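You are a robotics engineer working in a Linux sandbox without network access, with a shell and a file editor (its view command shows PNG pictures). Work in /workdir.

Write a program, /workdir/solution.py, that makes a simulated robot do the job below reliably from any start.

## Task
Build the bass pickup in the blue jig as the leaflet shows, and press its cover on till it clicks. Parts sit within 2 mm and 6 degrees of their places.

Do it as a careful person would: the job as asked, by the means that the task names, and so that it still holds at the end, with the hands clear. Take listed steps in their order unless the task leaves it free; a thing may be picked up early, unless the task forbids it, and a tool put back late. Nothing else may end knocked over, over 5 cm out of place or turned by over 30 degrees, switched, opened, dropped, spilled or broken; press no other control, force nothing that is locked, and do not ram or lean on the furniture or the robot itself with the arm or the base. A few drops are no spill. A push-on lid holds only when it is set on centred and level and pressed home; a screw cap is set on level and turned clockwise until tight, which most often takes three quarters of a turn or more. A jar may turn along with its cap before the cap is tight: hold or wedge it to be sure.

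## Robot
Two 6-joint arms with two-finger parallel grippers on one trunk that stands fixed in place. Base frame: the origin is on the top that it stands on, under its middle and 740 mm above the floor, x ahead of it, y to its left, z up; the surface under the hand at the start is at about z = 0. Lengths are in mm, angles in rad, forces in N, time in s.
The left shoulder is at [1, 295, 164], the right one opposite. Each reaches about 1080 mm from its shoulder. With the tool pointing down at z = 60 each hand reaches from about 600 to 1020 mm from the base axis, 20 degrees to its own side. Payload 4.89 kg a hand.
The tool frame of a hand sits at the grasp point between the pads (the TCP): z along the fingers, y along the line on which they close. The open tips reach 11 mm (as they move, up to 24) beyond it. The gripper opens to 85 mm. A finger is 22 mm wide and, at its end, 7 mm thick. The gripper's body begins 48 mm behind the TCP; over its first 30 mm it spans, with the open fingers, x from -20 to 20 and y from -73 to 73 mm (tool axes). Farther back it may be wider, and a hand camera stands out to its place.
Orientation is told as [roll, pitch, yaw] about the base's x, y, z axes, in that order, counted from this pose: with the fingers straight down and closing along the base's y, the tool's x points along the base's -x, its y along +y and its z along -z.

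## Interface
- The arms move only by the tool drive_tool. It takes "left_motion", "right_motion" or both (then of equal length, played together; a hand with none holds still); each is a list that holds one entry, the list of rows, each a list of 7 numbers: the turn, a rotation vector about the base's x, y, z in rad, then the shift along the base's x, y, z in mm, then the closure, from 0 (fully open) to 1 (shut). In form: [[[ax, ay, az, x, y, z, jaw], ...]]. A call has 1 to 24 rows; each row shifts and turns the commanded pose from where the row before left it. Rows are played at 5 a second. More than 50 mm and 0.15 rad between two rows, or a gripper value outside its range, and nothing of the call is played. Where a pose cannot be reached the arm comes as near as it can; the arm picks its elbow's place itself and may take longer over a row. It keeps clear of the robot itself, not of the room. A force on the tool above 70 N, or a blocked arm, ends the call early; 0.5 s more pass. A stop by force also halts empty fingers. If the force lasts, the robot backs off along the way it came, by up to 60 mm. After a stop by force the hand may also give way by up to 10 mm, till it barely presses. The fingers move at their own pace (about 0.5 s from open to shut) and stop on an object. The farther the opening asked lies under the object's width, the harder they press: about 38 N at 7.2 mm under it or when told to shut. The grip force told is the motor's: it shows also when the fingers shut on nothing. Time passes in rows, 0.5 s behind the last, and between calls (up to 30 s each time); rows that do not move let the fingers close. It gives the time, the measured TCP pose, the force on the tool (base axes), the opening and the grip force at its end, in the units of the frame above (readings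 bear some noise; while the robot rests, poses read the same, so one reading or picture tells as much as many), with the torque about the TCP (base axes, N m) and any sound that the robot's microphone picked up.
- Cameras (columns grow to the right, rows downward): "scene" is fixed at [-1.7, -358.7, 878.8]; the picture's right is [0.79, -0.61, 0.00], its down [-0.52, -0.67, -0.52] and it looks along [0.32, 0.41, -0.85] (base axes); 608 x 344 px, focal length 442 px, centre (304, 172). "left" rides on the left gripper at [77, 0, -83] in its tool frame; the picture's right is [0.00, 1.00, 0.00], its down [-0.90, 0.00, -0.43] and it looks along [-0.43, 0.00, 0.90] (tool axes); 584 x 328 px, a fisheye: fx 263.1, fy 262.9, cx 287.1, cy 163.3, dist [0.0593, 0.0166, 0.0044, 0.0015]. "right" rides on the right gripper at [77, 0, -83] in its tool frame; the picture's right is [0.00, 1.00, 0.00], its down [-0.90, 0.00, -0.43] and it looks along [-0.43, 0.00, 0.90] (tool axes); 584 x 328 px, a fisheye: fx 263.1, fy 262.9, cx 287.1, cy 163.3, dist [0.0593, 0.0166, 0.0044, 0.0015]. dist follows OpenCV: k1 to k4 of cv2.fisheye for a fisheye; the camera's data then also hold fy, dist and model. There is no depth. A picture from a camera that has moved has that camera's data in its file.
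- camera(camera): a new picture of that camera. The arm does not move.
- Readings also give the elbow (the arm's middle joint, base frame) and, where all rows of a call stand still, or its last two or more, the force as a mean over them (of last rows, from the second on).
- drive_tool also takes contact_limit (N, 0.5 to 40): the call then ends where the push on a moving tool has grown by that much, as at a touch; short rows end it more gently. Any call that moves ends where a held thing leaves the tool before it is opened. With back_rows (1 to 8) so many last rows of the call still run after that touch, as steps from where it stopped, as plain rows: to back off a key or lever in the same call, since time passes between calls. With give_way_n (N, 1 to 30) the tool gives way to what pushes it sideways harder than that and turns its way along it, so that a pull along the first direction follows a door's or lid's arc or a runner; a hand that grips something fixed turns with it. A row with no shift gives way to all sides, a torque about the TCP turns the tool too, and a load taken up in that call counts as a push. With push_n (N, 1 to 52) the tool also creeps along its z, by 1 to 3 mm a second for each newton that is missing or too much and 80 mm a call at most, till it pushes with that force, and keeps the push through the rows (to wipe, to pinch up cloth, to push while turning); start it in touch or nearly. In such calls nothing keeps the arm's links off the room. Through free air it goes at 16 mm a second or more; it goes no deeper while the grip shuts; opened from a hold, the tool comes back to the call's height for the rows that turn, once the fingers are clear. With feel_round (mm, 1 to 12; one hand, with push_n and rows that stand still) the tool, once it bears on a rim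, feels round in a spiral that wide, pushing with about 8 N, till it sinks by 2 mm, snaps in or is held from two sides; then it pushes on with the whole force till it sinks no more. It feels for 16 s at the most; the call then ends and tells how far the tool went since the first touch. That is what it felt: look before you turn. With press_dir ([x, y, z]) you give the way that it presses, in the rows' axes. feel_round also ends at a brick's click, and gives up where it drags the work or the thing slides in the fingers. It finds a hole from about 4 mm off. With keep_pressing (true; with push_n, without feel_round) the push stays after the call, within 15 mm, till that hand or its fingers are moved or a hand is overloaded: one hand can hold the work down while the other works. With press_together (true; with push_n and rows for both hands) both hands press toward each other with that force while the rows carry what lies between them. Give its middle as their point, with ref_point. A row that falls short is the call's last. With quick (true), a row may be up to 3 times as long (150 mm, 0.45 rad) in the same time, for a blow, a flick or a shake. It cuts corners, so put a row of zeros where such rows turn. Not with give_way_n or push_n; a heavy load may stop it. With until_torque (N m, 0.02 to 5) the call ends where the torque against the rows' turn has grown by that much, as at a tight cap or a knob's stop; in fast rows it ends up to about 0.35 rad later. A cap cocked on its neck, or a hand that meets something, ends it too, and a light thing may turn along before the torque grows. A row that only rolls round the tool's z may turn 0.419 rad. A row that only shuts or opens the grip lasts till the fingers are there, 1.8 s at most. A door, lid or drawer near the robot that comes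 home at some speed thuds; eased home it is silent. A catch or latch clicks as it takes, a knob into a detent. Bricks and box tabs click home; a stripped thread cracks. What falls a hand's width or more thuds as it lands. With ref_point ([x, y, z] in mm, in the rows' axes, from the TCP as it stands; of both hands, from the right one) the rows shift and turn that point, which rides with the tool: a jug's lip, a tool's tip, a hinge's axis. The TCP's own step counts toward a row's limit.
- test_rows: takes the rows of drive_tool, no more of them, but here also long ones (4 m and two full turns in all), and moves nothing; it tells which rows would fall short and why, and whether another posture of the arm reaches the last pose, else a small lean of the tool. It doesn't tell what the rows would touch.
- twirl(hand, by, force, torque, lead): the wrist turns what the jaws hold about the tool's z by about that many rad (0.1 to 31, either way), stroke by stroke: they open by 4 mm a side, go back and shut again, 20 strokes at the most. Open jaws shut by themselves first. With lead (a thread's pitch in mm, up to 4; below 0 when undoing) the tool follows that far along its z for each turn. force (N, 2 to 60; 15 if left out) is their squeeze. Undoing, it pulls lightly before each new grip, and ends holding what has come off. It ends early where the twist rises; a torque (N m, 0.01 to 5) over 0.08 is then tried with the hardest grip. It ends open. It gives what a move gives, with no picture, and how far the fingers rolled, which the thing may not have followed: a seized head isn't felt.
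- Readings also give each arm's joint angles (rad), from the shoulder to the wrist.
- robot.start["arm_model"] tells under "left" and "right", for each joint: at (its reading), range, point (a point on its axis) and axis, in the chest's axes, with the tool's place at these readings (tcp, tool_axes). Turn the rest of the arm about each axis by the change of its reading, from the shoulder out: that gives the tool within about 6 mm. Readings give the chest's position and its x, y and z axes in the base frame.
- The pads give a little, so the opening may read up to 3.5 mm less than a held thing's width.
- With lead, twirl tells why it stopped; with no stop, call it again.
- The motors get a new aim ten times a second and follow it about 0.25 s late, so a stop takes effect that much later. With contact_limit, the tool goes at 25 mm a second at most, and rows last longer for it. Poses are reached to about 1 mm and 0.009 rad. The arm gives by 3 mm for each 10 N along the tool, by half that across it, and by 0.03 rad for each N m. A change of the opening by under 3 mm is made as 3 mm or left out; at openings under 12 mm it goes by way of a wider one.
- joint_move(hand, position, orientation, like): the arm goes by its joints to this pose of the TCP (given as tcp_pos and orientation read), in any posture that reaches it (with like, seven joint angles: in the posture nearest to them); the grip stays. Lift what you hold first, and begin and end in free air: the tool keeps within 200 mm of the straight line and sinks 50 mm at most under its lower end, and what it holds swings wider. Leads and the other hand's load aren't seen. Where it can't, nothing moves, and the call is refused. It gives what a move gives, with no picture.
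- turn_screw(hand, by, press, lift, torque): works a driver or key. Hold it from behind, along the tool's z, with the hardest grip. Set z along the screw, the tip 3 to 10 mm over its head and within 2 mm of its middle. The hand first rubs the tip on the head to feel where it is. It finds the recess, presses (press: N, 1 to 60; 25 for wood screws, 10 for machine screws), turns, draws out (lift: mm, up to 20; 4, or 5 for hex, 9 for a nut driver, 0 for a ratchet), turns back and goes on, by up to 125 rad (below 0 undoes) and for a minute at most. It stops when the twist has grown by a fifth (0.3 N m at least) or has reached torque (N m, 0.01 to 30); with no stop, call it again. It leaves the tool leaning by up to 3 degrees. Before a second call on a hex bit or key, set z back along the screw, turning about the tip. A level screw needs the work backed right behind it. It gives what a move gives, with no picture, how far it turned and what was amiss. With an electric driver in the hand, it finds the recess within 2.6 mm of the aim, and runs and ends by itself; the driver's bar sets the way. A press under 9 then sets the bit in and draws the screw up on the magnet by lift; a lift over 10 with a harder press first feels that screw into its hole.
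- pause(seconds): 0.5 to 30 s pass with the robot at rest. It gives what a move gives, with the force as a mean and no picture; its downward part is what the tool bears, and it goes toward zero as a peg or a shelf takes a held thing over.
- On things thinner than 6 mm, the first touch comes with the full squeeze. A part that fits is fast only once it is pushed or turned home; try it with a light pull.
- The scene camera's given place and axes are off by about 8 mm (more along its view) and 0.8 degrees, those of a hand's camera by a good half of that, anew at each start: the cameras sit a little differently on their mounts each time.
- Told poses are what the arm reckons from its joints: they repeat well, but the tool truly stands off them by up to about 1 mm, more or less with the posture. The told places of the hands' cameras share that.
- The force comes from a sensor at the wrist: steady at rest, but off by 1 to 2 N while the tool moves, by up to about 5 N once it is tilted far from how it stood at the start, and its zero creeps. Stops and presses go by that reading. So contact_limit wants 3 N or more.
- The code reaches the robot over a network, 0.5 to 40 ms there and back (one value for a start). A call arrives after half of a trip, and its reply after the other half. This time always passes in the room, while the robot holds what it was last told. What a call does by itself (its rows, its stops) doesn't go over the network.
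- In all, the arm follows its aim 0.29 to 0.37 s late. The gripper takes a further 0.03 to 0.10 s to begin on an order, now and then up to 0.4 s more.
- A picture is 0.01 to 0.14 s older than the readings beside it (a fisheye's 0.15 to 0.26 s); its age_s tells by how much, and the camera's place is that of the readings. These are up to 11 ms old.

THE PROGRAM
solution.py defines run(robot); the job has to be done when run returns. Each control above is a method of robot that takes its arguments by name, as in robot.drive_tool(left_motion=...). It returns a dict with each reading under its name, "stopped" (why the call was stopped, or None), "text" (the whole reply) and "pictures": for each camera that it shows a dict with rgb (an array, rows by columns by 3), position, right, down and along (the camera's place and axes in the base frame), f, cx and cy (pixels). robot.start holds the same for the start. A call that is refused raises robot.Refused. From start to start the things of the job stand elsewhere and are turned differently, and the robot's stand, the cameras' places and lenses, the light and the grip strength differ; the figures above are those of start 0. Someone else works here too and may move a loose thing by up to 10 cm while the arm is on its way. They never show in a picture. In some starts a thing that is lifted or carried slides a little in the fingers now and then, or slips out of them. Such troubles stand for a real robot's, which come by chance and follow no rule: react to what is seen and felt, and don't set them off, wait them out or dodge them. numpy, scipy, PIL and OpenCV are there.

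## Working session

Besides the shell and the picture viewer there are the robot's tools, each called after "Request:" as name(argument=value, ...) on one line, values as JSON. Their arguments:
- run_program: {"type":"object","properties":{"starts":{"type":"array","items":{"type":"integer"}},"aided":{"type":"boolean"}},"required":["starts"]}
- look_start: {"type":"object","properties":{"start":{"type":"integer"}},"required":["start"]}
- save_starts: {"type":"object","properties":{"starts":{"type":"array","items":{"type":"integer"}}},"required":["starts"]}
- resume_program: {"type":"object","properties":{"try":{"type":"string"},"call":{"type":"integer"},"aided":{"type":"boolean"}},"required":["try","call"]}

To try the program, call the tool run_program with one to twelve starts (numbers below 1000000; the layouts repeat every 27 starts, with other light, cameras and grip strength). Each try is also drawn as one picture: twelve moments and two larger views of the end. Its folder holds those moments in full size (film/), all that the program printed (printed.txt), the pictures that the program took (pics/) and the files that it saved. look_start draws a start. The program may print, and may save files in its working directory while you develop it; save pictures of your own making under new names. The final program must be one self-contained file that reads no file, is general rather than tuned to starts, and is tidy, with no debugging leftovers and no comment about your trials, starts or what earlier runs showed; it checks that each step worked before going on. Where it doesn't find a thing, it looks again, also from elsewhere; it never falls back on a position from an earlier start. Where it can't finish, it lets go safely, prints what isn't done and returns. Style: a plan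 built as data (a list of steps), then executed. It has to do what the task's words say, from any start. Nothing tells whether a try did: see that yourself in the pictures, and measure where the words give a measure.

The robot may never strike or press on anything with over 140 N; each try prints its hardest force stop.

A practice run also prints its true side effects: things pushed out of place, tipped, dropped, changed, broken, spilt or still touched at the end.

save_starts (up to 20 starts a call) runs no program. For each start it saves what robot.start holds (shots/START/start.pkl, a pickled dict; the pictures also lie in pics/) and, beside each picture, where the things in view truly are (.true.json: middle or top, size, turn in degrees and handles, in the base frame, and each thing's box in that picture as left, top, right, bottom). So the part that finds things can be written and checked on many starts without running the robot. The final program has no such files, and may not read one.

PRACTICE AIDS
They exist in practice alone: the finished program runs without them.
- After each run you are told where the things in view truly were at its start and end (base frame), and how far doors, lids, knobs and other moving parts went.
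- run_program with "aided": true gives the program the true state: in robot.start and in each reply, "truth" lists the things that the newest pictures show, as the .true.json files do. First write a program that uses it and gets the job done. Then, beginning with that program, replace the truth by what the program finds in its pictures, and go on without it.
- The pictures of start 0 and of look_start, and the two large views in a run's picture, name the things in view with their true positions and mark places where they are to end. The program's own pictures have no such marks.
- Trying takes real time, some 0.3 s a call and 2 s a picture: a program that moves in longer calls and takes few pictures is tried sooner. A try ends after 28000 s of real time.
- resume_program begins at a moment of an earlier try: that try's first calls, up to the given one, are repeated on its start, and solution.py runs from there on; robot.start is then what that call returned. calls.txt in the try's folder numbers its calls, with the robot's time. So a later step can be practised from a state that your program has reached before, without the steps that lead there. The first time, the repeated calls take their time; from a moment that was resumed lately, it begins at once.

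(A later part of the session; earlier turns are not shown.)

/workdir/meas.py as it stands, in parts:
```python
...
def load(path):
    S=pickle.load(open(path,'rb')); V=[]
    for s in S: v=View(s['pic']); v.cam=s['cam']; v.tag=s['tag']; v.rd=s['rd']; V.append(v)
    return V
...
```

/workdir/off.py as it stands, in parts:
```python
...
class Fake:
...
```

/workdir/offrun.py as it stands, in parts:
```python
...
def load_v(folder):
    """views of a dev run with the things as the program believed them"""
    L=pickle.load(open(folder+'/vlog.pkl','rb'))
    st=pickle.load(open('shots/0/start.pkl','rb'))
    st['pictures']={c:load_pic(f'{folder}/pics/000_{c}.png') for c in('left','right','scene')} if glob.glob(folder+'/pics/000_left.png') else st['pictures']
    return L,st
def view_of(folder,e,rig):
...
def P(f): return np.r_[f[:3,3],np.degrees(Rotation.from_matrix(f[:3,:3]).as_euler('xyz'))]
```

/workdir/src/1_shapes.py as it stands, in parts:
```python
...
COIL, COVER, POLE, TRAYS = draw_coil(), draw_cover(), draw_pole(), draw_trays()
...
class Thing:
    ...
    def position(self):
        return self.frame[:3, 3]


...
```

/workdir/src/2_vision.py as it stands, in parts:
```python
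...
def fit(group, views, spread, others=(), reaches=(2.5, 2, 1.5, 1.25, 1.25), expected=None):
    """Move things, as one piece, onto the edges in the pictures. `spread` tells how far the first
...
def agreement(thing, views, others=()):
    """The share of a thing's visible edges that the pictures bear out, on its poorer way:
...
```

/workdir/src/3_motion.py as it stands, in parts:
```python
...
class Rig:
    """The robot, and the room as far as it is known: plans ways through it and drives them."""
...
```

```bash
cd /workdir && cut -c1-215 runs/010_start0/log.txt | sed -n '/^mount/,$p' | grep -v "pole piece \[" | head -150
```

```text
mount [ 2.65  2.68  2.32 -0.06  0.12  0.04]
   jig [310.53 135.43   0.09   0.     0.   -89.94] 0
   cloth [0. 0. 0. 0. 0. 0.] 0
   cover [418.01 -69.82   7.71  -0.23   0.08  89.97] 0
   baseplate [410.66 340.76  14.26  -0.32   0.03  89.94] 0
   spacer [341.54 340.75  14.31  -0.05   0.13  90.03] 0
   spacer [297.3  340.84  14.55   0.21   0.18  90.04] 0
   coil [303.62 -69.66   6.72  -0.11  -0.14  90.05] 0
   coil [355.68 -69.91   7.32   0.28  -0.13  90.09] 0
   magnet [257.05 340.48  14.07  -0.15  -0.2   89.74] 0
   magnet [214.96 340.49  14.09   0.14  -0.15  90.03] 0
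== 0 baseplate after call 65 t=106.8 cpu=31
   #67 r n16 d [ 53.48 205.49 -30.14]  -> [411.2 340.6  76.4] [-0.005, 0.002, 1.574] F [-0.7 -0.7 -0.2] T [ 0.12 -0.11 -0.01] w 69.9  
 grasp right cost 1.9 [410.56 340.77  31.47  -0.32   0.03  89.94] 70.0 False
 confirm #68 baseplate True [410.31 340.76  14.59  -0.3   -0.08  90.08] 0.89
   #69 r n1 d [ -0.4   -0.05 -19.65]  -> [411.4 340.6  57. ] [-0.005, 0.002, 1.576] F [-0.2 -0.1  0.1] T [ 0.03 -0.04  0.01] w 69.9  
   #70 r n4 d [ -0.18   0.04 -16.04] {'contact_limit': 5} -> [411.5 340.6  40.7] [-0.005, 0.002, 1.576] F [ 0.  -0.5  0.6] T [ 0.1   0.   -0.01] w 69.9  
   #71 r n7 d [-0.22  0.04 -8.98] {'contact_limit': 4} -> [411.5 340.7  31.9] [-0.005, 0.002, 1.576] F [-0.4  0.3 -0.3] T [-0.02 -0.05  0.  ] w 69.9  
   #72 r n1 d [0. 0. 0.]  -> [411.4 340.7  32. ] [-0.007, 0.0, 1.576] F [-0.2  0.2  0.6] T [-0.01 -0.02 -0.02] w 58.0  
   #73 r n3 d [0. 0. 8.]  -> [411.1 340.4  39.5] [-0.005, 0.002, 1.576] F [-0.2  0.  -1.7] T [ 0.   -0.03 -0.03] w 58.0  
   #74 r n3 d [ 0.  0. 32.]  -> [410.8 340.5  72.2] [-0.005, 0.002, 1.576] F [-0.4  0.5 -1.5] T [-0.04 -0.05 -0.02] w 58.0  
   #76 r n9 d [-100.23 -205.23    7.62]  -> [311.1 135.   80.2] [-0.003, 0.0, 1.576] F [ 0.  -0.9 -0.5] T [0.14 0.02 0.  ] w 58.0  
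 sight #77 grip [  0.11   0.51 -17.46   0.16   0.37  -0.08] ag 1.0 jig [310.15 135.64  -0.27   0.01  -0.05 -89.93] 0.69 off seat [   0.83    0.79   35.48   -0.15    0.35 -179.9 ]
   #78 r n5 d [ -0.05   0.14 -22.44]  -> [311.6 135.5  57.4] [-0.007, -0.005, 1.576] F [-0.6 -0.9 -0.5] T [ 0.16 -0.09  0.01] w 58.0  
 sight #79 grip [  0.07   0.55 -17.24   0.23   0.18  -0.02] ag 1.0 jig [310.17 135.79  -0.46  -0.03  -0.11 -89.91] 0.82 off seat [   0.19    1.34   12.61   -0.37   -0.22 -179.87]
   #80 r n3 d [-0.13  0.28 -4.45] {'contact_limit': 4} -> [311.5 135.5  52.7] [-0.007, -0.005, 1.576] F [-0.1 -0.6 -0.6] T [0.09 0.   0.01] w 58.0  
   #81 r n13 d [-0.17  0.05 -8.98] {'contact_limit': 4} -> [311.6 136.   51.5] [-0.007, -0.004, 1.576] F [-0.7 -0.1 -1.5] T [ 0.01 -0.1   0.  ] w 58.0 STOP 
   #82 r n11 d [-0.14  0.04 -7.74] {'contact_limit': 6} -> [311.6 135.9  51. ] [-0.012, 0.002, 1.576] F [-1.4 -0.3 -0.1] T [ 0.06 -0.2   0.02] w 58.0 STOP 
   #83 r n11 d [-0.13  0.04 -7.24] {'contact_limit': 8} -> [311.6 135.9  50.9] [-0.014, 0.0, 1.576] F [-1.1 -0.5  0. ] T [ 0.1  -0.13  0.02] w 58.0 STOP 
 insert False height 6.12 lowest 0.0
   #84 r n3 d [-0.13  0.04  5.86]  -> [311.5 135.7  56.9] [-0.007, -0.005, 1.576] F [ 0.3  0.1 -1.7] T [-0.01  0.02 -0.01] w 58.0  
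 sight #85 grip [  0.02   0.54 -17.1    0.29   0.21  -0.  ] ag 1.0 jig [310.16 135.66  -0.48  -0.05  -0.19 -89.88] 0.83 off seat [   0.31    1.11   12.05   -0.36   -0.25 -179.82]
   #86 r n3 d [-0.18 -0.01 -4.19] {'contact_limit': 4} -> [310.7 136.5  52.6] [-0.007, -0.005, 1.576] F [ 0.  -0.3 -2. ] T [0.06 0.03 0.  ] w 58.0  
   #87 r n13 d [ 0.  0. -9.] {'contact_limit': 4} -> [310.4 136.1  50.8] [-0.007, -0.005, 1.576] F [-0.3 -0.3 -1.6] T [ 0.07 -0.02  0.  ] w 58.0 STOP 
   #88 r n10 d [ 0.    0.   -7.18] {'contact_limit': 6} -> [310.5 136.2  45. ] [-0.007, 0.002, 1.574] F [-1.  -0.2  2.8] T [-0.06 -0.16  0.02] w 58.0  
 insert True height 0.38 lowest 0.0
   #89 r n2 d [0. 0. 0.]  -> [310.6 136.2  45. ] [-0.007, 0.002, 1.574] F [-0.8  0.2  0.2] T [ 0.   -0.11  0.03] w 65.9  
   #90 r n3 d [ 0.  0. 10.]  -> [310.4 136.   53. ] [-0.007, 0.003, 1.574] F [-0.8 -1.3 -0.5] T [ 0.22 -0.12  0.  ] w 65.9  
   #91 r n1 d [ 0.  0. 18.]  -> [310.6 136.   70.7] [-0.007, 0.002, 1.574] F [-0.7 -0.8 -0.3] T [ 0.14 -0.12 -0.04] w 65.9  
   #92 r n3 d [ 0.  0. 20.]  -> [310.4 135.9  90.8] [-0.007, 0.002, 1.574] F [-0.3 -0.1 -0.2] T [ 0.03 -0.03 -0.01] w 85.1  
 seat #93 True [-0.38  0.47  0.03  0.01  0.04  0.19] 0.98
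== 1 far spacer after call 93 t=144.6 cpu=32
   #95 r n7 d [ 30.92 205.03  -6.34]  -> [341.  340.7  84.5] [0.0, 0.004, 1.575] F [-0.6 -0.3  0.5] T [ 0.06 -0.1   0.01] w 35.9  
 grasp right cost 0.7 [341.52 340.81  40.03  -0.05   0.13  90.03] 36.0 False
 confirm #96 spacer True [341.32 340.74  14.56  -0.05  -0.    90.  ] 0.8
   #97 r n1 d [ -0.1   -0.14 -19.65]  -> [341.5 340.9  65.2] [0.0, 0.004, 1.575] F [ 0.1 -0.8  1. ] T [0.14 0.02 0.  ] w 35.9  
   #98 r n4 d [ -0.03  -0.03 -15.98] {'contact_limit': 5} -> [341.4 340.9  49.2] [0.0, 0.004, 1.575] F [-0.1 -1.2  0.1] T [ 0.19 -0.01  0.01] w 35.9  
   #99 r n7 d [-0.01 -0.03 -8.98] {'contact_limit': 4} -> [341.4 340.8  40. ] [0.0, 0.004, 1.575] F [-0.3 -0.3  0.3] T [ 0.08 -0.05  0.  ] w 35.9  
   #100 r n1 d [0. 0. 0.]  -> [341.4 340.7  40.4] [-0.005, -0.002, 1.574] F [-0.4 -0.6  0.9] T [ 0.06 -0.05  0.  ] w 23.9  
   #101 r n3 d [0. 0. 8.]  -> [341.3 340.9  48.2] [-0.005, -0.004, 1.574] F [ 0.3 -0.4 -0.4] T [ 0.09  0.04 -0.02] w 23.9  
   #102 r n3 d [ 0.  0. 32.]  -> [341.2 340.8  80.3] [0.0, 0.002, 1.574] F [-0.4 -0.2  0.4] T [ 0.05 -0.04 -0.03] w 23.9  
   #104 r n8 d [ -17.91 -204.35   22.  ]  -> [323.5 136.  102.5] [0.0, -0.001, 1.576] F [-0.1 -0.6 -0.2] T [ 0.11 -0.01  0.  ] w 23.9  
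 sight #105 grip [ -0.15   0.41 -25.84  -0.11   0.29  -0.25] ag 0.95 jig [310.46 136.    -0.31  -0.08   0.01 -89.99] 0.91 off seat [  0.74   0.11  46.77  -0.36   0.25 179.79]
   #106 r n5 d [  0.54   0.05 -22.26]  -> [324.8 136.1  80.2] [0.0, -0.001, 1.574] F [-0.3 -0.8  0.2] T [ 0.13 -0.05  0.01] w 23.9  
 sight #107 grip [ -0.18   0.46 -25.73  -0.13   0.36  -0.24] ag 0.92 jig [310.15 135.85  -0.68  -0.1   -0.06 -89.91] 0.91 off seat [  0.4    1.65  25.37  -0.44   0.24 179.74]
   #108 r n3 d [-0.36 -0.02 -4.52] {'contact_limit': 4} -> [323.7 136.1  75.6] [0.005, -0.005, 1.581] F [-0.3 -0.8 -0.1] T [ 0.13 -0.04  0.01] w 23.9  
   #109 r n24 d [  0.01   0.04 -19.12] {'contact_limit': 4} -> [323.5 136.3  56.6] [0.003, -0.005, 1.581] F [-0.6  0.3  0.6] T [-0.03 -0.11  0.01] w 23.9  
   #110 r n4 d [ 0.    0.   -2.39] {'contact_limit': 4} -> [323.3 136.4  55.8] [0.005, 0.003, 1.581] F [ 0.3 -0.2  0.8] T [0.05 0.02 0.01] w 23.9 STOP 
   #111 r n4 d [ 0.    0.   -1.74] {'contact_limit': 6} -> [323.4 136.5  55.7] [0.007, 0.003, 1.581] F [-0.3 -0.9  5.2] T [-0.03  0.08  0.01] w 23.9  
 insert True height 0.64 lowest 0.0
   #112 r n2 d [0. 0. 0.]  -> [323.4 136.5  55.7] [0.005, 0.003, 1.581] F [ 0.  -0.1  0.2] T [ 0.04 -0.01  0.01] w 31.9  
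   #113 r n3 d [ 0.  0. 10.]  -> [323.7 136.4  63.8] [0.005, 0.003, 1.581] F [0.1 0.3 0.6] T [-0.02  0.   -0.04] w 31.9  
   #114 r n1 d [ 0.  0. 18.]  -> [323.3 136.1  81.7] [0.005, 0.003, 1.581] F [-0.1 -0.4 -0.2] T [ 0.06 -0.03 -0.02] w 31.9  
   #115 r n3 d [ 0.  0. 20.]  -> [323.2 136.4 101.7] [0.005, 0.002, 1.581] F [-0.6 -0.3 -0.2] T [ 0.07 -0.09  0.  ] w 85.1  
 seat #116 True [ 0.15  0.06  0.02 -0.    0.02  0.31] 0.95
== 2 near spacer after call 116 t=176.8 cpu=33
   #118 r n7 d [-25.97 204.73 -16.79]  -> [297.2 341.   84.8] [0.005, 0.01, 1.571] F [ 0.  -0.9 -0.1] T [ 0.14  0.01 -0.02] w 35.9  
 grasp right cost 0.7 [297.39 340.92  40.28   0.21   0.18  90.04] 36.0 False
 confirm #119 spacer True [297.19 340.66  14.69   0.2    0.12  89.99] 0.95
   #120 r n1 d [ -0.12  -0.28 -19.77]  -> [297.7 340.9  65.1] [0.005, 0.009, 1.571] F [-0.1 -0.8  0.5] T [ 0.13  0.   -0.01] w 35.9  
   #121 r n4 d [ -0.12  -0.06 -15.94] {'contact_limit': 5} -> [297.1 340.6  49.1] [0.005, 0.009, 1.571] F [ 0.4 -0.5  1. ] T [ 0.1   0.05 -0.01] w 35.9  
   #122 r n7 d [ 0.01  0.01 -8.94] {'contact_limit': 4} -> [297.  340.7  39.9] [0.005, 0.009, 1.571] F [ 0.4 -0.3  0.5] T [ 0.05  0.04 -0.01] w 35.9  
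   #123 r n1 d [0. 0. 0.]  -> [296.9 340.7  40. ] [0.005, 0.009, 1.571] F [ 0.4 -0.6  0.7] T [0.12 0.05 0.  ] w 23.9  
   #124 r n3 d [0. 0. 8.]  -> [297.1 340.3  48. ] [0.005, 0.009, 1.571] F [-0.7 -0.1  0.2] T [ 0.03 -0.13 -0.02] w 23.9  
   #125 r n3 d [ 0.  0. 32.]  -> [296.9 340.1  79.9] [0.005, 0.009, 1.571] F [-0.3 -0.1 -0.4] T [ 0.03 -0.05 -0.02] w 23.9  
   #127 r n8 d [   1.23 -204.38   21.54]  -> [298.2 136.  101.4] [0.004, 0.014, 1.58] F [ 0.4 -0.2  0.5] T [0.07 0.06 0.  ] w 23.9  
 sight #128 grip [  0.46   0.44 -25.44  -0.07  -0.13  -0.14] ag 0.86 jig [310.37 136.    -0.27  -0.12   0.03 -90.05] 0.91 off seat [   0.22   -0.35   46.1    -0.18    0.75 -179.78]
   #129 r n5 d [  0.64  -0.25 -21.89]  -> [299.2 135.6  79.7] [0.004, 0.014, 1.58] F [-0.7 -0.3  0.2] T [ 0.06 -0.1   0.  ] w 23.9  
 sight #130 grip [  0.56   0.54 -25.83  -0.1    0.01  -0.05] ag 0.94 jig [310.47 135.94  -0.12  -0.18  -0.01 -90.03] 0.86 off seat [   0.59    0.43   23.98   -0.26    0.82 -179.67]
   #131 r n2 d [ 0.18 -0.11 -3.44] {'contact_limit': 4} -> [298.8 135.4  77. ] [0.005, 0.005, 1.573] F [-1. -1.  1.] T [ 0.17 -0.13  0.02] w 23.9  
   #132 r n21 d [  0.08   0.06 -15.64] {'contact_limit': 4} -> [298.9 135.6  61.2] [0.006, 0.007, 1.573] F [-0.1 -0.3  0.9] T [0.07 0.   0.03] w 23.9  
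 insert True height 5.42 lowest 5.0
   #133 r n2 d [0. 0. 0.]  -> [298.7 135.5  60.5] [0.004, 0.007, 1.573] F [-0.5 -0.6  1.4] T [ 0.14 -0.05  0.01] w 31.5  
   #134 r n3 d [ 0.  0. 10.]  -> [299.1 136.   69.8] [0.006, 0.007, 1.573] F [-0.1 -0.6  0.1] T [ 0.09 -0.02 -0.01] w 31.9  
   #135 r n1 d [ 0.  0. 18.]  -> [298.9 135.6  88.4] [0.006, 0.007, 1.573] F [ 0.3 -0.8 -0.2] T [ 0.1   0.05 -0.02] w 31.9  
   #136 r n3 d [ 0.  0. 20.]  -> [298.7 135.5 107.9] [0.006, 0.007, 1.573] F [ 0.  -0.9  0. ] T [ 0.14 -0.03 -0.01] w 84.7  
 seat #137 True [ 0.35  0.01 -0.    0.    0.02  0.07] 0.95
== 3 far magnet after call 137 t=204.0 cpu=34
   #139 r n7 d [-42.1  204.58 -21.95]  -> [257.  339.5  86.3] [0.0, 0.004, 1.566] F [-0.7 -0.2 -0.2] T [ 0.06 -0.09  0.  ] w 23.6  
 grasp right cost 0.7 [256.98 340.39  41.47  -0.15  -0.2   89.74] 24.0 False
 confirm #140 magnet True [257.47 340.99  13.98  -0.15  -0.2   90.19] 1.0
   #141 r n1 d [  0.45   0.73 -20.05]  -> [257.9 340.5  66.7] [0.0, 0.004, 1.574] F [-1.1 -1.4  1.2] T [ 0.2  -0.16  0.01] w 23.6  
   #142 r n4 d [  0.04   0.05 -16.  ] {'contact_limit': 5} -> [257.9 340.6  50.3] [0.0, 0.004, 1.574] F [-0.2 -0.8  0. ] T [ 0.14 -0.04 -0.02] w 23.6  
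   #143 r n7 d [-0.08  0.08 -8.98] {'contact_limit': 4} -> [257.7 340.7  41. ] [0.0, 0.004, 1.574] F [-0.8 -0.5  0.2] T [ 0.13 -0.1   0.  ] w 23.6  
   #144 r n1 d [0. 0. 0.]  -> [257.8 340.7  41. ] [0.0, 0.004, 1.574] F [-1.  -0.3  0.3] T [ 0.1  -0.15 -0.02] w 12.0  
   #145 r n3 d [0. 0. 8.]  -> [257.7 340.3  49.8] [0.0, 0.004, 1.574] F [-0.9 -0.3  0.3] T [ 0.08 -0.14 -0.02] w 12.0  
   #146 r n3 d [ 0.  0. 32.]  -> [257.8 340.1  81.8] [0.0, 0.004, 1.574] F [ 0.  -0.7 -0.4] T [ 0.11  0.01 -0.01] w 12.0  
   #148 r n9 d [  66.31 -204.73    9.74]  -> [324.2 136.   91.6] [0.005, 0.01, 1.583] F [-0.3  0.4 -1.1] T [-0.04 -0.04 -0.02] w 12.0  
 sight #149 grip [  0.78   0.47 -27.28  -0.09  -0.41  -0.08] ag 0.93 jig [310.4  135.75   0.1   -0.32   0.01 -90.04] 0.79 off seat [  -0.26    0.22   34.5    -0.33    0.29 -179.78]
   #150 r n5 d [  0.33  -0.58 -21.91]  -> [324.9 135.5  69.9] [0.005, 0.01, 1.583] F [-0.9 -0.6 -0.4] T [ 0.11 -0.13 -0.01] w 12.0  
 sight #151 grip [  0.45   0.47 -27.19  -0.09   0.32  -0.1 ] ag 0.96 jig [310.29 135.78  -0.22  -0.36   0.02 -90.01] 0.83 off seat [   0.53    1.21   12.61   -0.34    1.03 -179.82]
   #152 r n3 d [-0.22 -0.04 -4.52] {'contact_limit': 4} -> [324.3 136.   64.8] [0.007, -0.002, 1.583] F [-0.5 -0.2  0.3] T [ 0.08 -0.07 -0.01] w 12.0  
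   #153 r n6 d [-0.02 -0.14 -3.97] {'contact_limit': 4} -> [324.2 136.1  61.4] [0.007, -0.002, 1.583] F [-0.2 -0.5 -0.1] T [ 0.07 -0.02 -0.03] w 12.0  
 insert True height 4.46 lowest 4.0
   #154 r n2 d [0. 0. 0.]  -> [324.2 136.1  61.4] [0.007, -0.002, 1.583] F [ 0.2 -0.7  0.2] T [ 0.12  0.01 -0.03] w 19.9  
   #155 r n3 d [ 0.  0. 10.]  -> [324.2 135.8  70.5] [0.007, -0.002, 1.583] F [-0.3 -0.4  0.6] T [ 0.09 -0.04 -0.01] w 19.9  
   #156 r n1 d [ 0.  0. 18.]  -> [324.2 136.   89.1] [0.007, -0.002, 1.583] F [1.  0.1 0.4] T [0.   0.13 0.01] w 19.9  
   #157 r n3 d [ 0.  0. 20.]  -> [324.1 135.7 108.3] [0.007, -0.002, 1.583] F [-1.2 -0.4  0.3] T [ 0.09 -0.17 -0.02] w 85.1  
 seat #158 True [ 0.54 -0.3  -0.    0.   -0.    0.24] 0.67
== 4 near magnet after call 158 t=228.3 cpu=35
   #160 r n7 d [-109.03  204.59  -22.38]  -> [215.  340.3  86.2] [0.005, 0.007, 1.574] F [ 0.1 -0.3 -0.2] T [ 0.05 -0.01 -0.03] w 23.6  
 grasp right cost 0.7 [215.03 340.42  41.49   0.14  -0.15  90.03] 24.0 False
 confirm #161 magnet True [215.45 340.99  14.1    0.14  -0.17  90.09] 1.0
   #162 r n1 d [  0.46   0.53 -19.93]  -> [215.6 340.8  66.7] [0.005, 0.007, 1.574] F [-0.2 -0.2  0.8] T [ 0.07 -0.04 -0.01] w 23.6  
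   #163 r n4 d [ -0.04   0.05 -16.04] {'contact_limit': 5} -> [215.4 340.5  50. ] [0.005, 0.007, 1.574] F [-0.6 -0.2  0.8] T [ 0.03 -0.08 -0.02] w 23.6  
   #164 r n7 d [ 0.01  0.1  -8.9 ] {'contact_limit': 4} -> [215.3 340.6  41.7] [0.005, 0.007, 1.574] F [ 0.4 -0.3  0.2] T [ 0.07  0.08 -0.01] w 23.6  
   #165 r n1 d [0. 0. 0.]  -> [215.3 340.6  41.7] [0.005, 0.007, 1.574] F [ 0.2 -0.6  0.2] T [ 0.12  0.03 -0.01] w 12.0  
   #166 r n3 d [0. 0. 8.]  -> [215.4 340.6  49.3] [0.005, 0.007, 1.574] F [-0.3 -0.3 -0.9] T [ 0.07 -0.05 -0.02] w 12.0  
   #167 r n3 d [ 0.  0. 32.]  -> [216.1 340.1  80.6] [0.005, 0.003, 1.574] F [-0.1  0.3 -0.4] T [-0.03  0.01 -0.01] w 3.2 stopped in row 3 (right hand): the held thing left the tool; the commanded pose is now the me
Traceback (most recent call last):
  File "solution.py", line 1613, in run
    else: _run(spy)
          ~~~~^^^^^
  File "solution.py", line 1511, in run
    job.build(step)
    ~~~~~~~~~^^^^^^
  File "solution.py", line 1602, in build
    return _build(job,step)
  File "solution.py", line 1484, in build
    if not self.take(thing, lambda arm, grip: True):
           ~~~~~~~~~^^^^^^^^^^^^^^^^^^^^^^^^^^^^^^^
  File "solution.py", line 1366, in take
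    self.check_hold()
    ~~~~~~~~~~~~~~~^^
  File "solution.py", line 1381, in check_hold
    raise Trouble(f"the {self.arm.held.shape.name} slipped out of the fingers")
<run_path>.Trouble: the magnet slipped out of the fingers
```

```bash
cd /workdir && cat > t10.py <<'E'
from offrun import *
d=sys.argv[1]
L,st=load_v(d); rig=Rig(Fake(pickle.load(open('shots/0/start.pkl','rb'))))
for e in L:
    if e['tag']!='seat': continue
    v,T=view_of(d,e,rig); jig=T[0]
    B=[t for t in T if norm(t.position[:2]-jig.position[:2])<60]
    fit([jig],[v],(2,2,1,.004,.004,.02),B)
    print(e['call'],'jig',P(jig.frame),round(agreement(jig,[v],B),2))
    for t in B[1:]:
        if t.shape is POLE: continue
        fit([t],[v],(1,1,2,.001,.001,.02),B); print('     ',t.shape.name,P(inv(jig.frame)@t.frame),round(agreement(t,[v],B),2))
E
python t10.py runs/010_start0; python - <<'E'
import cv2,numpy as np
a=[cv2.imread('/workdir/runs/010_start0/'+n) for n in('o151_sight.jpg','o158_seat.jpg')]
cv2.imwrite('/workdir/v/a.png',np.hstack([x[:,300:870] for x in a]))
E
```

```text
93 jig [310.35 136.13  -0.15  -0.11   0.06 -90.01] 0.93
      baseplate [-0.31  0.47 28.24  0.04 -0.04  0.22] 1.0
116 jig [310.27 135.97  -0.3   -0.01   0.12 -90.01] 0.85
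      baseplate [-0.26  0.61 28.58 -0.04 -0.05  0.21] 0.97
      spacer [-0.03 13.09 30.81 -0.05 -0.03  0.58] 0.89
137 jig [310.43 135.84   0.03  -0.26   0.04 -90.01] 0.91
      baseplate [-0.42  0.59 28.37 -0.04  0.    0.15] 0.86
      spacer [-0.21 13.41 30.55 -0.04  0.02  0.04] 0.86
      spacer [ -0.06 -11.88  30.11  -0.04   0.03   0.15] 1.0
158 jig [310.36 135.81  -0.03  -0.25  -0.06 -89.93] 0.87
      baseplate [-0.37  0.58 28.31 -0.15  0.12  0.01] 0.98
      spacer [ 0.04 13.42 30.9  -0.16  0.13  0.01] 0.93
      spacer [  0.09 -11.74  30.28  -0.15   0.14   0.14] 0.79
      magnet [ 0.93 12.97 32.69 -0.15  0.13  0.32] 0.63
```

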